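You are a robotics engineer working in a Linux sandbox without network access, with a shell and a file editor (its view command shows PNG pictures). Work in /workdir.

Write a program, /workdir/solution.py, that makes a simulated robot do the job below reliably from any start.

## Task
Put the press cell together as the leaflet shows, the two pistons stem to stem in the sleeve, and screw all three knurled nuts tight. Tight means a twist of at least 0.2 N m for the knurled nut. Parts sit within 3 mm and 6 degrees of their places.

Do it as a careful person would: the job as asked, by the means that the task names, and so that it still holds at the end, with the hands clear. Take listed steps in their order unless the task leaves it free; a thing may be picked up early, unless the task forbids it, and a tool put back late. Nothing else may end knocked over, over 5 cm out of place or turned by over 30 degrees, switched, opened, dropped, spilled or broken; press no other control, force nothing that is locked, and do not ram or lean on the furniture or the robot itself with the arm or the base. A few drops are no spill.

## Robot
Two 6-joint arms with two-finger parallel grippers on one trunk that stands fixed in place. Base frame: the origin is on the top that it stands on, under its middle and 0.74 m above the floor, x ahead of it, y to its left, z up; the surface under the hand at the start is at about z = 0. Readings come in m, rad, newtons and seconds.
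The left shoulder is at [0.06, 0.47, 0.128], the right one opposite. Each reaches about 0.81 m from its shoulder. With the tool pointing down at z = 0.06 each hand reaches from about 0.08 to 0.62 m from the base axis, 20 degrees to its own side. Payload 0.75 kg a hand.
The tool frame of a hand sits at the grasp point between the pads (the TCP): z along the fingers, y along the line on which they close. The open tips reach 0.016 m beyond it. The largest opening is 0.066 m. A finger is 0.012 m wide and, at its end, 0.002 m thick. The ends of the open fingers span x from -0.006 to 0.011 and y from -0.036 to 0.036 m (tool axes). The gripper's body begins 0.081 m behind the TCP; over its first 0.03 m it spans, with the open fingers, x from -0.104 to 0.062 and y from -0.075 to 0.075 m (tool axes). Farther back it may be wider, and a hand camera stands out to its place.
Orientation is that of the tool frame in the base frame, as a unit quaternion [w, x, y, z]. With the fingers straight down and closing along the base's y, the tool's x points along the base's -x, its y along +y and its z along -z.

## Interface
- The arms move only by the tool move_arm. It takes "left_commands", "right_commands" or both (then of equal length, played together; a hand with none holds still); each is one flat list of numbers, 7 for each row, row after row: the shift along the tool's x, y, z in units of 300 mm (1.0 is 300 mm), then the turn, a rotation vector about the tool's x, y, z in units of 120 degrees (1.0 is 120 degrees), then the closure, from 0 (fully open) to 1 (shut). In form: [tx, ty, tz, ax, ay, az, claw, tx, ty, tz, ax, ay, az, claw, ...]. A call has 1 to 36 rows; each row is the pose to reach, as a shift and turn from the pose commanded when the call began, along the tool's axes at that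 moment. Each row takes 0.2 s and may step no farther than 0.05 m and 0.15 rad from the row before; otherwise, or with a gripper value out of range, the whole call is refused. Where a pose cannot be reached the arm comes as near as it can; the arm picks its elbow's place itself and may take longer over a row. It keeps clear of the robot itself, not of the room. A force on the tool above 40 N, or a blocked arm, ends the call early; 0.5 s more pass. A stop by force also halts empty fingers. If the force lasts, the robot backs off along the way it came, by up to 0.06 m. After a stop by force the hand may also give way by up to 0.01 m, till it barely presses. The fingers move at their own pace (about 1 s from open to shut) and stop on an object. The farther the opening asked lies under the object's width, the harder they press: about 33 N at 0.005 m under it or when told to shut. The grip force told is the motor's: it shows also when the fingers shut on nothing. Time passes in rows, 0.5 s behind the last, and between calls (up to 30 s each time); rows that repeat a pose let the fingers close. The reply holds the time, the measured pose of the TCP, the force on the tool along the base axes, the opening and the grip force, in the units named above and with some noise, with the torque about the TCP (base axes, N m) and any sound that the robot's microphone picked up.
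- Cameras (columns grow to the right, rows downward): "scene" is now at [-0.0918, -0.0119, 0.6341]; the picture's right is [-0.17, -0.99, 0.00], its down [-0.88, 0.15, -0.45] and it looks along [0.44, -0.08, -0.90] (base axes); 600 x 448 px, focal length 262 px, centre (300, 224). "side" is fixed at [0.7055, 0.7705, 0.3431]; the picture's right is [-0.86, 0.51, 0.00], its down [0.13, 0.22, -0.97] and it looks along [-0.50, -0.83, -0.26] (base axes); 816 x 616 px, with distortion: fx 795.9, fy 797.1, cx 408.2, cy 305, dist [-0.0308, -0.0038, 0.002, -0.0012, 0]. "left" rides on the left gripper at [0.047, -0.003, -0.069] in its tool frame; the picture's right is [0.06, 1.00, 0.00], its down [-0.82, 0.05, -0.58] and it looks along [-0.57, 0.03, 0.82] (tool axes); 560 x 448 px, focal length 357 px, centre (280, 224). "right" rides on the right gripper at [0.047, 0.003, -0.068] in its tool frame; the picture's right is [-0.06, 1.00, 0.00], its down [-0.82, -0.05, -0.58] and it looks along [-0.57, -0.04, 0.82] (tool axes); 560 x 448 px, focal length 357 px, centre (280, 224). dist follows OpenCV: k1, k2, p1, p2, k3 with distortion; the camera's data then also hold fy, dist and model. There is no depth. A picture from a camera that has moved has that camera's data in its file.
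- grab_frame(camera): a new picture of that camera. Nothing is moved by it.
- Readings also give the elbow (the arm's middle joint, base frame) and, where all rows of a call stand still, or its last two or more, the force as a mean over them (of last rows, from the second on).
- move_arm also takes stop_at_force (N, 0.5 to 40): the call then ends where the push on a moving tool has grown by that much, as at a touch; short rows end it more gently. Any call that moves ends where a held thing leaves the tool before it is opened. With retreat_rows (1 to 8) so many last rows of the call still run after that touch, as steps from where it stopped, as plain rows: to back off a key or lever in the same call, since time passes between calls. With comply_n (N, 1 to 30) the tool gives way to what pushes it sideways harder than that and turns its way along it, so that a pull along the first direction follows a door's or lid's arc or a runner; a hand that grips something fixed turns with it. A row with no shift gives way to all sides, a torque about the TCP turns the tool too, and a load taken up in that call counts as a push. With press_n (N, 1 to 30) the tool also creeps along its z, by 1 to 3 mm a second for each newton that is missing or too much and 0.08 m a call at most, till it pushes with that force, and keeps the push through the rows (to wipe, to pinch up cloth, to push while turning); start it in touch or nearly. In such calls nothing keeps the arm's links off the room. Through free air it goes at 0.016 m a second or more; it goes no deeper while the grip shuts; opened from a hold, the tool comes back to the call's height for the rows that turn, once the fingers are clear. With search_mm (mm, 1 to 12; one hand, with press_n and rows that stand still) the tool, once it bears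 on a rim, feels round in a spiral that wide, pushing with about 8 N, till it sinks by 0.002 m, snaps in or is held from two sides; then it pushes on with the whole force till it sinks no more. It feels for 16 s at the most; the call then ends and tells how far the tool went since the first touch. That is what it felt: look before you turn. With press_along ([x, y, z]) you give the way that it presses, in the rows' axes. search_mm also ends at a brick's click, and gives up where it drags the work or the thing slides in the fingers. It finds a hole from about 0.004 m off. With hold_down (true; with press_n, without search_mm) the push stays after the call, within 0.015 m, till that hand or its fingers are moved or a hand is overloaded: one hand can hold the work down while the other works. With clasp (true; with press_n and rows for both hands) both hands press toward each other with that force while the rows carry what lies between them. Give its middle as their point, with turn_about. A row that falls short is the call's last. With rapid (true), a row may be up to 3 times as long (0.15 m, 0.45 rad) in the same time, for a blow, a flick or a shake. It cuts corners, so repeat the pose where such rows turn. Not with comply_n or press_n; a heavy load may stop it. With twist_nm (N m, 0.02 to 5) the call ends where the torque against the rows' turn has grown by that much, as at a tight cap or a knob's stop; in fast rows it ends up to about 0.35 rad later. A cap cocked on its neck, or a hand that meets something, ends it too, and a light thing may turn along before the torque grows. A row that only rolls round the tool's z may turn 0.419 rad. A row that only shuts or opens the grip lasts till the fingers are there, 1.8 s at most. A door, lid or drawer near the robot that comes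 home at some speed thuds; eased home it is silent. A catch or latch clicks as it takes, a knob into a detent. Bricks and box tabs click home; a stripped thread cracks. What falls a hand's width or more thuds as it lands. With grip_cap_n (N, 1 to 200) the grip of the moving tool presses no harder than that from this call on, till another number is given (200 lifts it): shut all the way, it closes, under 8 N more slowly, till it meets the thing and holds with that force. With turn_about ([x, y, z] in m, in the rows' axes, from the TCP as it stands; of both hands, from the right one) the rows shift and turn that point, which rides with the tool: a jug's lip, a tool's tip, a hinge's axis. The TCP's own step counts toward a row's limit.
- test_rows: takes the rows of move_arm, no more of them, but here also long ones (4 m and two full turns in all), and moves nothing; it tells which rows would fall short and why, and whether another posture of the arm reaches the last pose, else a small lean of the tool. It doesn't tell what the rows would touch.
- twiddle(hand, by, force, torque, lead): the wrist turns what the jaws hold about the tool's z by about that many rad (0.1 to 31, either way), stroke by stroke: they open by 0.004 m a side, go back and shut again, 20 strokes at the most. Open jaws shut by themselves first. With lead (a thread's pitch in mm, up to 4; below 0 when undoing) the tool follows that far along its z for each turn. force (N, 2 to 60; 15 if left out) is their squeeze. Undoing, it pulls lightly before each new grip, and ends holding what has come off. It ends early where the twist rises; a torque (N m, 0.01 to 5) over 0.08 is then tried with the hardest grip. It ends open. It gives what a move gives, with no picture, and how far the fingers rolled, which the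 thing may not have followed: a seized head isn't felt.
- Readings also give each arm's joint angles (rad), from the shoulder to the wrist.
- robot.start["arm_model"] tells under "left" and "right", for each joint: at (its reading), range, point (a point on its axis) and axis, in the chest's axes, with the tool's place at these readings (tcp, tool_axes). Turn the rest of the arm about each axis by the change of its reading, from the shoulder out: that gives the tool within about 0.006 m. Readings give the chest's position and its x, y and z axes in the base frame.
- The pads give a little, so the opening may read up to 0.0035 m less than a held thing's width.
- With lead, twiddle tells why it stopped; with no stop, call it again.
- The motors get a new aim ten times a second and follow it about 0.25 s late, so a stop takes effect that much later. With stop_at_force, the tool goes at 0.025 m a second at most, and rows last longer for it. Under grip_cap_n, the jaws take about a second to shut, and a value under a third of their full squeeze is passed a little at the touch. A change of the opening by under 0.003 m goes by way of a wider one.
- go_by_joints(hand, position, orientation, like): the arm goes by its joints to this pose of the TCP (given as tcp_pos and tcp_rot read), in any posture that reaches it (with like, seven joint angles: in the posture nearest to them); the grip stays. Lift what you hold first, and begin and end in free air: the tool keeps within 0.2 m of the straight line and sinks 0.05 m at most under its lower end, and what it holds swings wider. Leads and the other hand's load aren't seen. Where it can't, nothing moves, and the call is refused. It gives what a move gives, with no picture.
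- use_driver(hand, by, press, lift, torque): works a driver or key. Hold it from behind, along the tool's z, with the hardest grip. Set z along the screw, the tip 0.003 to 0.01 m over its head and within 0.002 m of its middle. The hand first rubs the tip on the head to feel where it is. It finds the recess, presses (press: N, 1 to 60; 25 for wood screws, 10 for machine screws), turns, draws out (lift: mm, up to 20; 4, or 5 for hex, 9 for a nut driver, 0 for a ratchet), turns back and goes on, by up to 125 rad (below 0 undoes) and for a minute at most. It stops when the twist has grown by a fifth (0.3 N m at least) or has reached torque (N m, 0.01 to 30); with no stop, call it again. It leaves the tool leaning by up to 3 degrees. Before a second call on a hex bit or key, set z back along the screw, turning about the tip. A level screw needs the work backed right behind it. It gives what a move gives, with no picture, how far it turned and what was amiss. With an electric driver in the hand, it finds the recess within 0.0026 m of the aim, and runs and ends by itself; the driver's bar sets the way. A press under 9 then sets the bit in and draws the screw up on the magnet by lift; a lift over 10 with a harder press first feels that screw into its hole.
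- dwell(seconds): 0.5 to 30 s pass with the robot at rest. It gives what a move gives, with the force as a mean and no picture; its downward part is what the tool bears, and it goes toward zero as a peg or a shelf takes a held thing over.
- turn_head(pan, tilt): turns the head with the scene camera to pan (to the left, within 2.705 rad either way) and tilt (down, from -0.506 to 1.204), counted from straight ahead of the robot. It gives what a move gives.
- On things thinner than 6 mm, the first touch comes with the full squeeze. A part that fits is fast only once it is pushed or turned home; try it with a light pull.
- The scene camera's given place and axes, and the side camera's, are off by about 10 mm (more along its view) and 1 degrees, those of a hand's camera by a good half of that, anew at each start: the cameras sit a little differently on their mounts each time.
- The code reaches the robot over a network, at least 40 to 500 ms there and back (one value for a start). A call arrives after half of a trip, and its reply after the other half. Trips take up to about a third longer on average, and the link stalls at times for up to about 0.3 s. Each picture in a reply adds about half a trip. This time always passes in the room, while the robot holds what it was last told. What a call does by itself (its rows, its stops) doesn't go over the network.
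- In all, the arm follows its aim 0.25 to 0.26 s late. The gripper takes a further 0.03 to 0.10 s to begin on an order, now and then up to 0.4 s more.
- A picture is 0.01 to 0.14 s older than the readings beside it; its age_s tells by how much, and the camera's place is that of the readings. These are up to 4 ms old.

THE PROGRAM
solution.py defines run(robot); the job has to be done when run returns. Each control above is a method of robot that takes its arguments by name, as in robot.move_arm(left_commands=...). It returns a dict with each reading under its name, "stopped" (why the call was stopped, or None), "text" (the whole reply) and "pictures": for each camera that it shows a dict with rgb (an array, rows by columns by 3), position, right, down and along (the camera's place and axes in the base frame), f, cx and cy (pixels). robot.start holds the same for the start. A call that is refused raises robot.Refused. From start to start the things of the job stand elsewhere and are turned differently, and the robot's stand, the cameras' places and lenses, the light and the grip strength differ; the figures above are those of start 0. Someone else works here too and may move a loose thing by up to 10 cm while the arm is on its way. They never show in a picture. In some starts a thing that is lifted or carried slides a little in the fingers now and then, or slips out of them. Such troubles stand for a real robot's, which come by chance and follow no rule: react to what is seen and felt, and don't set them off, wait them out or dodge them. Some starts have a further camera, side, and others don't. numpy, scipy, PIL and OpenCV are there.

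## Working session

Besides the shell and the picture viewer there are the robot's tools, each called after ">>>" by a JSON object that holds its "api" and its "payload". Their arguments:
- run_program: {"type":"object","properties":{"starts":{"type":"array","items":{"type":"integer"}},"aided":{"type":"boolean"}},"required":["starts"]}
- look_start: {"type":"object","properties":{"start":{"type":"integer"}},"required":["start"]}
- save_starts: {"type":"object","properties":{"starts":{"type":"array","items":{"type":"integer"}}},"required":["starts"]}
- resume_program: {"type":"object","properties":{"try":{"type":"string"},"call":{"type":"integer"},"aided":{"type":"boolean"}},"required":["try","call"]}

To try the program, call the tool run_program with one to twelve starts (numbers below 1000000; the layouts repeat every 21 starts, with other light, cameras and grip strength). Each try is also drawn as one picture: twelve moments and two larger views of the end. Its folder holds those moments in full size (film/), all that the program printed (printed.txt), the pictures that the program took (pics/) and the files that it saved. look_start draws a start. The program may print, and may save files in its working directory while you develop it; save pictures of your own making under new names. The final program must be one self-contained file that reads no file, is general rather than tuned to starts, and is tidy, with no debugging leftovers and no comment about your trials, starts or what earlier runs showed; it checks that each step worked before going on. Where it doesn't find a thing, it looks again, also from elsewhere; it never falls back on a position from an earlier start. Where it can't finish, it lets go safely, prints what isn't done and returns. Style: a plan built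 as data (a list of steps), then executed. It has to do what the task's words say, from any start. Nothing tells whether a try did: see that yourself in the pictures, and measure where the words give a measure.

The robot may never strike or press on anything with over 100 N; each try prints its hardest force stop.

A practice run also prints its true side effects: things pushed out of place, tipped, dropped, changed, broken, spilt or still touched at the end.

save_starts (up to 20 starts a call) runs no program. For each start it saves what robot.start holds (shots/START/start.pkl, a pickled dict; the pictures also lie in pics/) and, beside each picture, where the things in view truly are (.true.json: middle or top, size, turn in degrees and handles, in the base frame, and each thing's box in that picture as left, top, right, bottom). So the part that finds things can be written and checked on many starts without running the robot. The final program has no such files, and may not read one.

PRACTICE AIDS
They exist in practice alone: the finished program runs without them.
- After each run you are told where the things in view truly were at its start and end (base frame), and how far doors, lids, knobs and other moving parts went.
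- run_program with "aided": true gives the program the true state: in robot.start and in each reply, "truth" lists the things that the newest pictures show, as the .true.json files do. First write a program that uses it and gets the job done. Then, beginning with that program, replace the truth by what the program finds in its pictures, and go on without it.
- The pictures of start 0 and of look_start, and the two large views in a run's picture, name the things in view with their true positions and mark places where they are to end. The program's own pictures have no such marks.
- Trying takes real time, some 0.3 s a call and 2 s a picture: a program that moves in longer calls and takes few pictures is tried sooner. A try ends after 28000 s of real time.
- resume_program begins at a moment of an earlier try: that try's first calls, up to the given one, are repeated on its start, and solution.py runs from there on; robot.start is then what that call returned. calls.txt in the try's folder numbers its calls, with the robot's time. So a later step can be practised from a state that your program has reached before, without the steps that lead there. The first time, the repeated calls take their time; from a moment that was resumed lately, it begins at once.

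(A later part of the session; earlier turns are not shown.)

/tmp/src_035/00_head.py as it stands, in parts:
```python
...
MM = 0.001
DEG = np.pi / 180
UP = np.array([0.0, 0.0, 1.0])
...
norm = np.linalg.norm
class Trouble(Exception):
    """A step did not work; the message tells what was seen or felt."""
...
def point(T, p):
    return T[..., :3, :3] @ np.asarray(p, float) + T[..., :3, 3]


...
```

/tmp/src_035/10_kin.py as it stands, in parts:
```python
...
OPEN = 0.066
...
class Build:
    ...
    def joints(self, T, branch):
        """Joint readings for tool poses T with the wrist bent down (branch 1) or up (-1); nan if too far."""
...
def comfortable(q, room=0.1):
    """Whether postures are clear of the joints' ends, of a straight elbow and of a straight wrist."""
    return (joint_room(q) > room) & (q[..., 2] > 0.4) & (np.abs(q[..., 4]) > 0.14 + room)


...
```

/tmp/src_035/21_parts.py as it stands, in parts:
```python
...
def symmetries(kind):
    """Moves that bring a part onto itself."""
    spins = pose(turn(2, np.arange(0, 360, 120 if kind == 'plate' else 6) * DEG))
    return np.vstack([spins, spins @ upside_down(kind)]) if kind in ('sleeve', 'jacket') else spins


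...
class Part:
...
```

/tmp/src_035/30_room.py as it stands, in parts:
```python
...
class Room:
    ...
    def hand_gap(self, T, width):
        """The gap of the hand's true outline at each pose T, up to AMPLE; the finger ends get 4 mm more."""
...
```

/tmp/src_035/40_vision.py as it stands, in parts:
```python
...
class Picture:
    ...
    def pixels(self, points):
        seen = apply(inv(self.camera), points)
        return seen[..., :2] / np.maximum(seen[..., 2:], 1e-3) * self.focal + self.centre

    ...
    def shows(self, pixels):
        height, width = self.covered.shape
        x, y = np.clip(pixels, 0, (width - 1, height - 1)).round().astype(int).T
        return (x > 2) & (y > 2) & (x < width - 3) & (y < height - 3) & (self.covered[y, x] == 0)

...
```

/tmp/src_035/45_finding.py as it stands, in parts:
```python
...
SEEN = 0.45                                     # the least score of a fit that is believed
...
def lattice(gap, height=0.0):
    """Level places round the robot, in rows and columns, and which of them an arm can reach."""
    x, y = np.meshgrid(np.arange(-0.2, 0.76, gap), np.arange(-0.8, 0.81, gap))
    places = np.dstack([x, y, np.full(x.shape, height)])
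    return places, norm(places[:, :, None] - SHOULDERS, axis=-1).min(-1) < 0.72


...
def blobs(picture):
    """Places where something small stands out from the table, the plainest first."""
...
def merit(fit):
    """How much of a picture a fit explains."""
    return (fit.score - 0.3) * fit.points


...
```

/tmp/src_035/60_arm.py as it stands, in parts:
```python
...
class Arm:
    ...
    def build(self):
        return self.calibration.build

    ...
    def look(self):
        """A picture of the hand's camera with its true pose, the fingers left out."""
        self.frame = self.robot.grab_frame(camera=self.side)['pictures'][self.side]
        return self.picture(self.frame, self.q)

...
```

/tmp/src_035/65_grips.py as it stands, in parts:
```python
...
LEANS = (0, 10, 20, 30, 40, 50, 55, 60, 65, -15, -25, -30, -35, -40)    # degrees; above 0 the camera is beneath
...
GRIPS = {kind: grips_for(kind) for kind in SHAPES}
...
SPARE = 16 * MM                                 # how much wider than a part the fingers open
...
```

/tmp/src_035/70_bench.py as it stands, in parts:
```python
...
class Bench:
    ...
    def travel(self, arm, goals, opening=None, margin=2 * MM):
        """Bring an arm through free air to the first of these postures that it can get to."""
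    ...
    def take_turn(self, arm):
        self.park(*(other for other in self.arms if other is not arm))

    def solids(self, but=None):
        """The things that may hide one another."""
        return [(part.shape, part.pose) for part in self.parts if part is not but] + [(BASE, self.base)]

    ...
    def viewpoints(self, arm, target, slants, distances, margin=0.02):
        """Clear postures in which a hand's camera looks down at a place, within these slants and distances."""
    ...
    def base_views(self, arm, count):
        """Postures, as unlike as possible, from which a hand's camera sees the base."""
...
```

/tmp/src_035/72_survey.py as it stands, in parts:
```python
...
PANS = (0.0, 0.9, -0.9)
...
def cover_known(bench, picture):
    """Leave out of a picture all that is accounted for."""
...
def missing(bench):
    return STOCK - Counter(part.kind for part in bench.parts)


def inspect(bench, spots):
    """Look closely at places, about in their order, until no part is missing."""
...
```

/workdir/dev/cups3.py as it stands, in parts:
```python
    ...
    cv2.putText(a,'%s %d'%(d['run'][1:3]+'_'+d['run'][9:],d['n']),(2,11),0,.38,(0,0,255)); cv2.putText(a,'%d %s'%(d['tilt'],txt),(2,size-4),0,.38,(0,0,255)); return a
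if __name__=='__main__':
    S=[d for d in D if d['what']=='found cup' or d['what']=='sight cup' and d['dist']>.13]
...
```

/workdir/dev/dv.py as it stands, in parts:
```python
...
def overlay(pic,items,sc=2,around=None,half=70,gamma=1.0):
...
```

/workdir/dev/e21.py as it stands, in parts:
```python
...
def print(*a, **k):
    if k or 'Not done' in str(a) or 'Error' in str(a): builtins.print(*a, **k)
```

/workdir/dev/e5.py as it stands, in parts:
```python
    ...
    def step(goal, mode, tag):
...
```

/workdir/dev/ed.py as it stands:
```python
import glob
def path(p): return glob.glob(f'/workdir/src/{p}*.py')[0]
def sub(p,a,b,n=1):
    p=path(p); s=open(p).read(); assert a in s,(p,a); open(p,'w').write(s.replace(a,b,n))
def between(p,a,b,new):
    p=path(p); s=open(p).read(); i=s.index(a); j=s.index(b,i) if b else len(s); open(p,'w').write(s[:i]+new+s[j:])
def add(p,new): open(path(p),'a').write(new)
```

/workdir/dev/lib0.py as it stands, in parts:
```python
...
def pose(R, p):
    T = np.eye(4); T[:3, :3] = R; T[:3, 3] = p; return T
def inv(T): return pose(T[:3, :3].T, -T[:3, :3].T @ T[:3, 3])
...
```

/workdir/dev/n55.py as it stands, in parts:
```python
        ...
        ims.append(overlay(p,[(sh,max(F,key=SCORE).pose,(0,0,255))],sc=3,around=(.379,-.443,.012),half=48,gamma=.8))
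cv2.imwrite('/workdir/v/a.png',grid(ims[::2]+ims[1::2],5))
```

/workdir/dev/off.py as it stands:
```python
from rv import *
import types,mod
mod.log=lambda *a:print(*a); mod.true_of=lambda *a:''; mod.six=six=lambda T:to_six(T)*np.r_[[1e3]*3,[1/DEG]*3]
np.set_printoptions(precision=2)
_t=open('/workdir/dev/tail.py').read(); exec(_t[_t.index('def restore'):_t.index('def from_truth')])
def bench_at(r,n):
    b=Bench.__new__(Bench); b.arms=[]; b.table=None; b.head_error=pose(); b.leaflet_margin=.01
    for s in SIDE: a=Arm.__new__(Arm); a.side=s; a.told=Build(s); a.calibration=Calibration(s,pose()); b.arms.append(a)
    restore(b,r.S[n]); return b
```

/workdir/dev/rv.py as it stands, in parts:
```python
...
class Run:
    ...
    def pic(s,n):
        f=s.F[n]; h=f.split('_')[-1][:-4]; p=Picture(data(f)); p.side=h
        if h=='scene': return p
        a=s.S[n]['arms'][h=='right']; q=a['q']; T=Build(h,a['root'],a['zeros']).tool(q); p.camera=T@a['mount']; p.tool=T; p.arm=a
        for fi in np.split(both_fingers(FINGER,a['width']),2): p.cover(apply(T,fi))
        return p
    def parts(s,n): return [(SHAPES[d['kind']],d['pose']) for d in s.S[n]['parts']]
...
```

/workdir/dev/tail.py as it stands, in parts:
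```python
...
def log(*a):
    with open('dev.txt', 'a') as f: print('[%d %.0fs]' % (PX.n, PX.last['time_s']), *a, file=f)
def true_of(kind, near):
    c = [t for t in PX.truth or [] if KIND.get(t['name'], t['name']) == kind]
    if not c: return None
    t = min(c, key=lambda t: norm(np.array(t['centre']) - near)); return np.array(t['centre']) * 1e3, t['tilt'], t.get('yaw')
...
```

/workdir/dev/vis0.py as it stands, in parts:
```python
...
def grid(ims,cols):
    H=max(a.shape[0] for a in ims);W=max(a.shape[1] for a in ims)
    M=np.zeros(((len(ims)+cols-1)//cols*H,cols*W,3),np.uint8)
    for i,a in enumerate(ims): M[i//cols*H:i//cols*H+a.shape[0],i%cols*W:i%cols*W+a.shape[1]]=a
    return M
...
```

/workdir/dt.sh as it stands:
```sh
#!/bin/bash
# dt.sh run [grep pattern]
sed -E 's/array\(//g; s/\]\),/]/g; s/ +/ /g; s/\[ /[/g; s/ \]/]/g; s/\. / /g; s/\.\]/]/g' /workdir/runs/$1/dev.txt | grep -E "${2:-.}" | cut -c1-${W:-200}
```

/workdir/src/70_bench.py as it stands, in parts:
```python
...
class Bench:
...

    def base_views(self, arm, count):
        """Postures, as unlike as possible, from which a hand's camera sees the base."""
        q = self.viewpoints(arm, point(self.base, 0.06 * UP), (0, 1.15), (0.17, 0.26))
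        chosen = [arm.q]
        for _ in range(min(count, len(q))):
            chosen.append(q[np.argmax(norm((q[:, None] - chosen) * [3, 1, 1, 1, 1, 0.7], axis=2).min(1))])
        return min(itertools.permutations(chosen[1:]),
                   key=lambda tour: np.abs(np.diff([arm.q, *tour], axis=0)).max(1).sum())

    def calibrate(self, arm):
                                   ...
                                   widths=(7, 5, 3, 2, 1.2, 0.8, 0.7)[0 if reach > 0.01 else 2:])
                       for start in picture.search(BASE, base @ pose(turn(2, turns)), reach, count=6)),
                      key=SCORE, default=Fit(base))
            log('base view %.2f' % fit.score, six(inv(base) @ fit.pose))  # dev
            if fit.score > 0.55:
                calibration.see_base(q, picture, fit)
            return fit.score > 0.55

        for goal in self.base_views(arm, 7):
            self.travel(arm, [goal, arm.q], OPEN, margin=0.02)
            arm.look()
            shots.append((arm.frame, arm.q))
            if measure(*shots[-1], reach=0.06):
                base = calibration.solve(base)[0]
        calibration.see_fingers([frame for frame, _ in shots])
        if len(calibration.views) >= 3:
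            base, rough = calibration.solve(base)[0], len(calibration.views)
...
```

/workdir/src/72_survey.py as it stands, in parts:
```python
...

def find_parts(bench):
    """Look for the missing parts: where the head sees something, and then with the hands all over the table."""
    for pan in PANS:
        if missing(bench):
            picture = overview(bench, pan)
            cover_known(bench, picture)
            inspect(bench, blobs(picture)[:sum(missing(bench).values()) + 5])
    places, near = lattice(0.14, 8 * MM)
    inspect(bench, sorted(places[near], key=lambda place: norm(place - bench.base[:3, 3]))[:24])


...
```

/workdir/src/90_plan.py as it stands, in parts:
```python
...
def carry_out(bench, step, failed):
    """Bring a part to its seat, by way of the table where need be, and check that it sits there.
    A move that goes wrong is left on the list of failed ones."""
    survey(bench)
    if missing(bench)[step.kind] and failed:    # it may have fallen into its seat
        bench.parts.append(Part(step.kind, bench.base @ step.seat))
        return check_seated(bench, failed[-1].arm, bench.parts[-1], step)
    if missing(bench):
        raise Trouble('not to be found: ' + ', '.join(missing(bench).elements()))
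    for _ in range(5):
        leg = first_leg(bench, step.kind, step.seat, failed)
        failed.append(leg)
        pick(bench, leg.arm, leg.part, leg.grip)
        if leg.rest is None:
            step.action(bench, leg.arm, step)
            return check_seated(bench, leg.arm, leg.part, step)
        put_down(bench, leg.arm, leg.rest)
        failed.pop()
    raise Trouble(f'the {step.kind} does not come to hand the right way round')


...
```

```bash
cd /workdir && cat > /tmp/nd.py <<'E'
import json,glob,numpy as np
for d in sorted(glob.glob('/workdir/runs/02[4-9]_*')+glob.glob('/workdir/runs/03*_*')):
    try: L=[json.loads(l) for l in open(d+'/log.jsonl')]
    except: continue
    base=None
    for i,l in enumerate(L):
        for t in l.get('truth',[]):
            if t['name']=='press cell base': base=np.array(t['centre'])
        if 'left the tool' in str(l.get('stopped')) and 'stand_back' not in l['by'] and l['by'].count('play')<3:
            s='left' if 'left hand' in l['stopped'] else 'right'
            j=max(k for k in range(i) if 'fingers' in L[k]['by'] and 'pick' in L[k]['by']); p=np.array(l[s+'_tcp_pos'])
            print(d[-11:],l['n'],'dt %.1f'%(l['time_s']-L[j]['time_s']),'moved',np.round((p-L[j][s+'_tcp_pos'])*1e3),'from base %.0f'%(np.linalg.norm((p-base)[:2])*1e3),'w %.0f'%(L[j][s+'_grip_width']*1e3))
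E
python3 /tmp/nd.py; for s in 66 68 78; do W=150 ./dt.sh 035_start$s 'seated\?' | tail -5|cut -c1-90; done
```

```text
026_start12 271 dt 2.2 moved [-0.  1. 45.] from base 379 w 24
/027_start0 379 dt 2.1 moved [-1.  2. 45.] from base 492 w 24
027_start11 185 dt 7.3 moved [ 40. 287.  35.] from base 181 w 11
/027_start7 216 dt 4.8 moved [ 24. 103. 150.] from base 82 w 11
/027_start8 295 dt 5.1 moved [-12. 169.  76.] from base 535 w 21
/027_start9 168 dt 2.3 moved [ 1. -0. 46.] from base 356 w 11
030_start19 215 dt 5.7 moved [-66. 156. 142.] from base 193 w 29
030_start33 171 dt 2.3 moved [-2.  0. 47.] from base 233 w 37
030_start33 194 dt 5.9 moved [190.   2. 183.] from base 41 w 37
/030_start9 515 dt 5.7 moved [-68. -54. 198.] from base 92 w 39
031_start46 159 dt 2.2 moved [ 0.  1. 47.] from base 185 w 37
031_start55 293 dt 2.2 moved [ 2. -1. 48.] from base 443 w 24
033_start63 354 dt 2.4 moved [ 1.  0. 47.] from base 285 w 24
035_start70 336 dt 2.3 moved [ 1.  0. 46.] from base 279 w 21
035_start79 454 dt 5.0 moved [-156.   54.  159.] from base 62 w 24
035_start80 535 dt 2.2 moved [ 0.  0. 43.] from base 109 w 18
[283 809s] seated? piston 0.46 97 free 0.61 [-0.3 1.7 -5.8 3.7 1 0] ([269., -37., 32] 0, -
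[304 859s] seated? piston 0.37 72 free 0.69 [-3 -1.6 -6.2 0.5 -0.9 0] ([269., -37., 32] 0,
[306 863s] seated? piston 0.37 97 free 0.74 [-2.3 -0.5 -6.1 0.3 -0.5 0] ([269., -37., 32] 
[309 874s] seated? piston 0.35 73 free 0.61 [-0.6 2 -5.3 2.5 -0.5 0] ([269., -37., 32] 0, 
[311 877s] seated? piston 0.42 86 free 0.64 [-0.6 1.5 -5.7 5.5 0.1 -0] ([269., -37., 32] 0
[215 469s] seated? sleeve 0.76 102 free 0.82 [-1.6 0 -0.1 0.3 0.2 0] ([77., -113., 56] 0, 
[340 914s] seated? jacket 0.29 94 free 0.40 [-0.5 4 -4.1 1 4.9 0] ([123., -68., 24] 140, -
[342 917s] seated? jacket 0.20 96 free 0.33 [-3.6 7.6 -2.5 -4.2 -5.4 -0] ([123., -68., 24]
[345 927s] seated? jacket 0.21 98 free 0.38 [3 7.1 5.7 -3.9 -5 -0] ([123., -68., 24] 140, 
[347 930s] seated? jacket 0.29 103 free 0.57 [4.6 4.5 2.4 -5.8 -6.4 -0] ([123., -68., 24] 
[195 415s] seated? sleeve 0.78 109 free 0.82 [0.2 -1.4 -0.6 0.4 -0 0] ([276., 13., 56] 180
[319 788s] seated? jacket 0.26 92 free 0.53 [6.8 -0.7 -0.3 7.6 0.5 0] ([287., 36., 55] 90,
[321 791s] seated? jacket 0.24 97 free 0.50 [7.1 -1.5 0.1 -3.9 -1.4 0] ([287., 36., 55] 90
[324 799s] seated? jacket 0.25 105 free 0.49 [6.5 0.4 1.7 -0.8 -1.3 0] ([287., 36., 55] 90
[326 802s] seated? jacket 0.24 98 free 0.52 [7.1 3.1 3 0.9 8.5 0] ([287., 36., 55] 90, -10
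```

```bash
cd /workdir/dev && cat > lost.py <<'E'
from off import *
CASES=[('035_start66',95,'cup',(.285,.009,.02)),('035_start68',229,'jacket',(.123,-.068,.024)),('035_start78',208,'jacket',(.287,.036,.055)),('035_start81',274,'plate',(.239,-.016,.013))]
if __name__=='__main__':
  ims=[]
  for name,n0,kind,at in CASES:
    r=Run(name); at=np.array(at); c=[]
    for n in sorted(r.F):
        if n0<n<n0+125 and 'scene' not in r.F[n]:
            p=r.pic(n); px=p.pixels(at[None])
            if p.shows(px)[0] and norm(at-p.camera[:3,3])<.25: c.append((norm(px[0]-(280,170)),n))
    print(name,[n for _,n in sorted(c)])
    for _,n in sorted(c)[:4]:
        a=overlay(r.pic(n),[],sc=1.2,around=at,half=110,gamma=.8); cv2.putText(a,str(n),(4,16),0,.6,(0,255,255)); ims.append(a)
  cv2.imwrite('/workdir/v/a.png',grid(ims,4))
E
python3 lost.py
```

```text
035_start66 [133, 218]
035_start68 [236]
035_start78 [246]
035_start81 [301, 284, 316, 298, 281, 313, 338]
```

View /workdir/v/a.png

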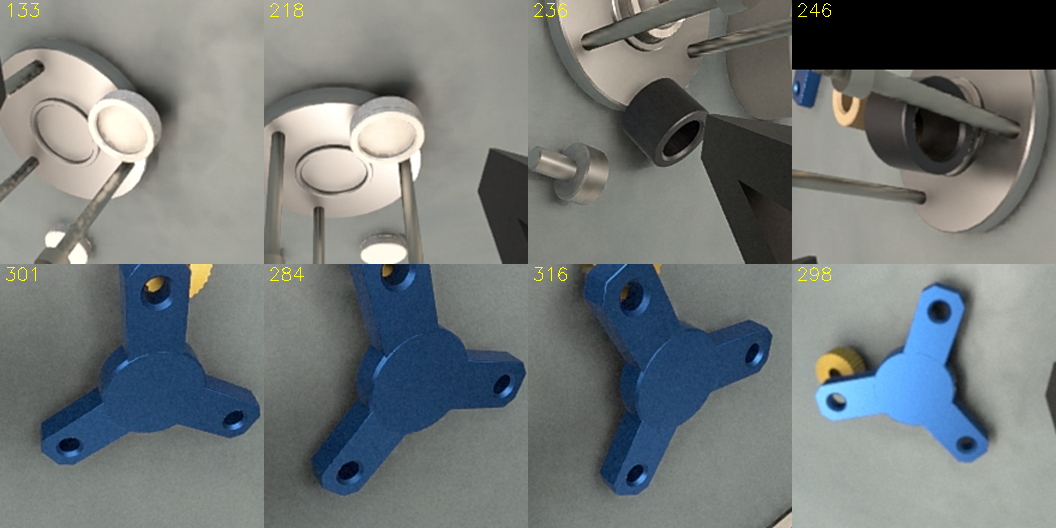

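```bash
cd /workdir/dev && python3 - <<'E'
from ed import *
between('90',"    if missing(bench)[step.kind] and failed:","    for _ in range(5):","")
sub('72','''    places, near = lattice(0.14, 8 * MM)
    inspect(bench, sorted(places[near], key=lambda place: norm(place - bench.base[:3, 3]))[:24])
''','''    for place in [point(bench.base, 0.05 * UP)] + unexplained[:2]:
        if missing(bench):
            look_round(bench, place)
    places, near = lattice(0.14, 8 * MM)
    inspect(bench, sorted(places[near], key=lambda place: norm(place - bench.base[:3, 3]))[:24])
    if missing(bench):
        raise Trouble('not to be found: ' + ', '.join(missing(bench).elements()))
''')
sub('72','''    """Look for the missing parts: where the head sees something, and then with the hands all over the table."""
    for pan in PANS:''','''    """Look for the missing parts: where the head sees something, on the base, and then all over the table."""
    unexplained = []
    for pan in PANS:''')
sub('72','''            inspect(bench, blobs(picture)[:sum(missing(bench).values()) + 5])
''','''            inspect(bench, blobs(picture)[:sum(missing(bench).values()) + 5])
            cover_known(bench, picture)
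            unexplained += blobs(picture)
''')
sub('72','''def find_parts(bench):''','''def look_round(bench, place):
    """Look at a place from all sides for a part that has come to rest on or against something."""
    arm, pictures = min(bench.arms, key=lambda arm: norm(arm.build.root[:3, 3] - place)), []
    bench.take_turn(arm)
    for goal in bench.tour(arm, place, 5):
        bench.travel(arm, [goal, arm.q], OPEN, margin=0.02)
        pictures.append(arm.look())
        pictures[-1].discount(bench.solids() + [(RING, bench.base)])
    log('ROUND', place * 1e3)  # dev
    for kind in missing(bench):
        fit = find_astray(pictures, kind, place)
        log('astray', kind, '%.2f' % fit.score, fit.points, Part(kind, fit.pose).middle * 1e3, 'tilt %.0f' % (np.arccos(fit.pose[2, 2]) / DEG), true_of(kind, fit.pose[:3, 3]))  # dev
        if fit.score > SEEN and merit(fit) > 30:
            bench.parts.append(Part(kind, fit.pose))


def find_parts(bench):''')
sub('70','''    def base_views(self, arm, count):
        """Postures, as unlike as possible, from which a hand's camera sees the base."""
        q = self.viewpoints(arm, point(self.base, 0.06 * UP), (0, 1.15), (0.17, 0.26))''','''    def tour(self, arm, target, count):
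        """Postures, as unlike as possible, from which a hand's camera sees a place."""
        q = self.viewpoints(arm, target, (0, 1.15), (0.17, 0.26))''')
sub('70','self.base_views(arm, 7)','self.tour(arm, point(base, 0.06 * UP), 7)')
E
cat > n75.py <<'E'
from off import *
r=Run('035_start75'); b=bench_at(r,279); p=[p for p in b.parts if not p.seated and p.kind=='piston'][0]
print(point(inv(b.base),p.middle)*1e3,(inv(b.base)@p.pose)[:3,2],p.pose[:3,2],[(o.kind,(o.middle-p.middle)*1e3) for o in b.parts if not o.seated and norm(o.middle-p.middle)<.12])
for a in b.arms:
    room=b.room(a,without=p,alone=True)
    for k,g in enumerate(GRIPS['piston']):
        T=p.pose@symmetries('piston')@inv(g.hold); T=T[(T[:,2,2]<-.35)&(abs(T[:,2,1])<.3)]
        if len(T):
            gap=room.hand_gap(T,g.width+SPARE); ok=np.any([comfortable(a.build.joints(T,s),.06) for s in (1,-1)],0)
            if (gap[ok]>0).any(): i=np.argmax(gap*ok); print(a.side,k//14,LEANS[k%14],'gap %.1f roll %.2f'%(gap[i]*1e3,T[i,2,1]),T[i,:3,2],'level gap %.1f'%(gap[abs(T[:,2,1])<.09].max()*1e3))
E
python3 n75.py; grep -n -i "ring" /workdir/dev/lib0.py /workdir/dev/vis0.py | head -5 | cut -c1-200
```

```text
[-82.31   9.94  11.24] [ 0.19  0.91 -0.38] [-0.31  0.87 -0.38] [('cup', array([-42.1 ,  62.99,  -5.73])), ('piston', array([0., 0., 0.]))]
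left 0 65 gap 0.8 roll 0.00 [ 0.24 -0.69 -0.68] level gap 0.8
left 3 65 gap 1.0 roll 0.00 [ 0.24 -0.69 -0.68] level gap 1.0
right 2 20 gap 6.9 roll 0.10 [-0.21  0.71 -0.67] level gap 5.4
right 2 30 gap 7.2 roll 0.19 [-0.11  0.62 -0.78] level gap 1.4
right 2 40 gap 6.3 roll 0.19 [-0.03  0.49 -0.87] level gap -2.2
right 2 -15 gap 8.2 roll -0.19 [-0.22  0.77 -0.6 ] level gap 5.2
right 2 -25 gap 7.6 roll -0.19 [-0.14  0.67 -0.73] level gap 0.8
right 2 -30 gap 6.8 roll -0.29 [-0.06  0.64 -0.77] level gap -1.7
right 2 -35 gap 7.0 roll -0.29 [-0.02  0.58 -0.81] level gap -2.2
right 2 -40 gap 4.9 roll -0.19 [-0.03  0.49 -0.87] level gap -3.2
```

```bash
cd /workdir && ls && wc -l src/*.py && cat src/72_survey.py
```

```text
__pycache__
dev
dt.sh
endchk.py
final.sh
inj.py
mk.sh
pics
pu.py
res.sh
runs
shots
solution.py
src
start0
tw.py
v
   100 src/00_head.py
   122 src/10_kin.py
   127 src/20_shapes.py
    77 src/21_parts.py
   152 src/30_room.py
   170 src/40_vision.py
   140 src/45_finding.py
    63 src/50_calib.py
   169 src/60_arm.py
   103 src/65_grips.py
   172 src/70_bench.py
   167 src/72_survey.py
    44 src/75_routes.py
   261 src/80_handling.py
   129 src/85_screw.py
   108 src/90_plan.py
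  2104 total


# ---------------------------------------------------------------- taking stock

STOCK = Counter(cup=2, piston=2, sleeve=1, jacket=1, plate=1, nut=3)
PANS = (0.0, 0.9, -0.9)
BALL = np.array([np.array(way) / norm(way) for way in itertools.product((-1, 0, 1), repeat=3) if any(way)])


def cover_drums(picture, drums):
    for x, y, radius, foot, top in drums:
        picture.cover(np.array([(x, y, z) + radius * flat(a) for a in np.arange(0, 6.28, 0.4) for z in (foot, top)]), 3)


def cover_known(bench, picture):
    """Leave out of a picture all that is accounted for."""
    cover_drums(picture, [drum for drum in FIXTURES if drum[3] == 0] + drums_round(BASE, bench.base))
    picture.cover(np.vstack([MAST[0] + share * (MAST[1] - MAST[0]) + 0.03 * BALL for share in (0, 0.7)]))
    if bench.leaflet is not None:
        picture.cover(apply(bench.leaflet, LEAFLET_STAND))
    for arm in bench.arms:
        if np.abs(arm.q - PARKED).max() < 0.1:
            for *centre, radius in arm.balls(arm.width):
                picture.cover(point(arm.tool, centre) + radius * BALL)
    for part in bench.parts:
        picture.cover(apply(part.pose, part.shape.cloud), 2)


def overview(bench, pan=0.0):
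    """A picture of the table from the head, with the arms out of the way."""
    bench.park(*bench.arms)
    bench.robot.turn_head(pan=pan, tilt=1.2)
    picture = Picture(bench.robot.grab_frame(camera='scene')['pictures']['scene'])
    picture.camera = picture.camera @ bench.head_error
    return picture


def find_base(bench):
    """Find the leaflet and the base from the head, and calibrate the arms on the base."""
    bench.base = bench.leaflet = None
    for pan in PANS:
        picture = overview(bench, pan)
        if bench.leaflet is None:
            bench.leaflet = find_leaflet(picture)
        if bench.leaflet is not None:
            picture.cover(apply(bench.leaflet, LEAFLET_CORNERS), 2)
        if bench.base is None:
            fit = best_base(picture)
            log('base in overview %.2f' % fit.score, fit.pose[:3, 3] * 1e3, true_of('press cell base', UP))  # dev
            bench.base = levelled(fit.pose) if fit.score > 0.55 else None
        if bench.base is not None and bench.leaflet is not None:
            break
    if bench.base is None:
        raise Trouble('the base is nowhere to be seen')
    bench.calibrate_arms()
    align_head(bench)


def follow_base(bench):
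    """See from the head whether the cell has been moved."""
    turns = pose(turn(2, np.arange(-60, 60, 6) * DEG))
    fit = overview(bench).locate(bench.cell(), bench.base @ turns, 0.11, ON_TABLE)
    log('cell in overview %.2f' % fit.score, six(inv(bench.base) @ fit.pose))  # dev
    move = to_six(inv(bench.base) @ fit.pose)
    if fit.score > 0.55 and (norm(move[:3]) > 5 * MM or abs(move[5]) > 5 * DEG):
        bench.move_base(levelled(fit.pose))


def align_head(bench):
    """Learn the head camera's true seat from the things that the hands have measured."""
    picture, things = overview(bench), Group(bench.solids())
    spread = np.array([10 * MM, 10 * MM, 20 * MM, 0.02, 0.02, 0.02])
    starts = [picture.fit(things, pose(), spread, picture.camera, (6, 4, 2.5), T @ inv(bench.base)).pose
              for T in picture.search(BASE, [bench.base], 0.04)]
    fit = picture.best_fit(things, pose(), spread, picture.camera, starts)
    log('head %.2f' % fit.score, six(inv(picture.camera) @ inv(fit.pose) @ picture.camera))  # dev
    if fit.score > 0.55:
        bench.head_error = bench.head_error @ inv(picture.camera) @ inv(fit.pose) @ picture.camera
        picture.camera = inv(fit.pose) @ picture.camera
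        leaflet = None if missing(bench) else find_leaflet(picture)
        if leaflet is not None:
            bench.leaflet, bench.leaflet_margin = leaflet, 10 * MM


def take_stock(bench, picture, aim=None):
    """Note the parts in a hand's picture that are not known yet; round the place aimed at, look harder."""
    cover_known(bench, picture)
    spots = [spot for spot in blobs(picture) if norm(spot - picture.camera[:3, 3]) < 0.24]
    for spot in spots + ([] if aim is None else [aim]):
        part = picture.shows(picture.pixels(spot[None]))[0] and identify(
            picture, spot, thorough=aim is not None and norm(spot - aim) < 0.04)
        if not part or any(norm(part.middle - other.middle) < 0.02 for other in bench.parts):
            continue
        part.pose = right_way_up(picture, part.kind, part.pose)
        log('found', part.kind, part.middle * 1e3, 'tilt %.0f' % (np.arccos(part.pose[2, 2]) / DEG), identify.note, true_of(part.kind, part.middle))  # dev
        picture.cover(apply(part.pose, part.shape.cloud), 2)
        moved = [other for other in bench.parts if other.kind == part.kind and not other.seated]
        if moved and not missing(bench)[part.kind]:
            bench.lose(min(moved, key=lambda other: norm(other.middle - part.middle)))
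        if missing(bench)[part.kind]:
            bench.parts.append(part)


def missing(bench):
    return STOCK - Counter(part.kind for part in bench.parts)


def inspect(bench, spots):
    """Look closely at places, about in their order, until no part is missing."""
    here = SHOULDERS[0]
    while spots and missing(bench):
        likely = range(min(len(spots), sum(missing(bench).values())))
        here = spots.pop(min(likely, key=lambda k: norm(spots[k] - here) + (spots[k][1] * here[1] < 0)))
        if any(norm((here - part.middle)[:2]) < part.shape.radius + 8 * MM for part in bench.parts):
            continue
        log('inspect', here * 1e3)  # dev
        for arm in sorted(bench.arms, key=lambda arm: norm(arm.build.root[:3, 3] - here)):
            bench.take_turn(arm)
            if bench.go_and_see(arm, here):
                take_stock(bench, arm.look(), here)
                break


def look_round(bench, place):
    """Look at a place from all sides for a part that has come to rest on or against something."""
    arm, pictures = min(bench.arms, key=lambda arm: norm(arm.build.root[:3, 3] - place)), []
    bench.take_turn(arm)
    for goal in bench.tour(arm, place, 5):
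        bench.travel(arm, [goal, arm.q], OPEN, margin=0.02)
        pictures.append(arm.look())
        pictures[-1].discount(bench.solids() + [(RING, bench.base)])
    log('ROUND', place * 1e3)  # dev
    for kind in missing(bench):
        fit = find_astray(pictures, kind, place)
        log('astray', kind, '%.2f' % fit.score, fit.points, Part(kind, fit.pose).middle * 1e3, 'tilt %.0f' % (np.arccos(fit.pose[2, 2]) / DEG), true_of(kind, fit.pose[:3, 3]))  # dev
        if fit.score > SEEN and merit(fit) > 30:
            bench.parts.append(Part(kind, fit.pose))


def find_parts(bench):
    """Look for the missing parts: where the head sees something, on the base, and then all over the table."""
    unexplained = []
    for pan in PANS:
        if missing(bench):
            picture = overview(bench, pan)
            cover_known(bench, picture)
            inspect(bench, blobs(picture)[:sum(missing(bench).values()) + 5])
            cover_known(bench, picture)
            unexplained += blobs(picture)
    for place in [point(bench.base, 0.05 * UP)] + unexplained[:2]:
        if missing(bench):
            look_round(bench, place)
    places, near = lattice(0.14, 8 * MM)
    inspect(bench, sorted(places[near], key=lambda place: norm(place - bench.base[:3, 3]))[:24])
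    if missing(bench):
        raise Trouble('not to be found: ' + ', '.join(missing(bench).elements()))


def survey(bench):
    """Find whatever is not known yet, or not any more."""
    if not bench.calibrated:
        find_base(bench)
    find_parts(bench)
    if bench.table is None:
        align_head(bench)
        stood_on = [*(part.middle for part in bench.parts), bench.base[:3, 3], *SHOULDERS, *(SHOULDERS + (0.1, 0, 0))]
        bench.table = cv2.convexHull((np.array(stood_on)[:, :2] / MM).astype(np.float32))
```

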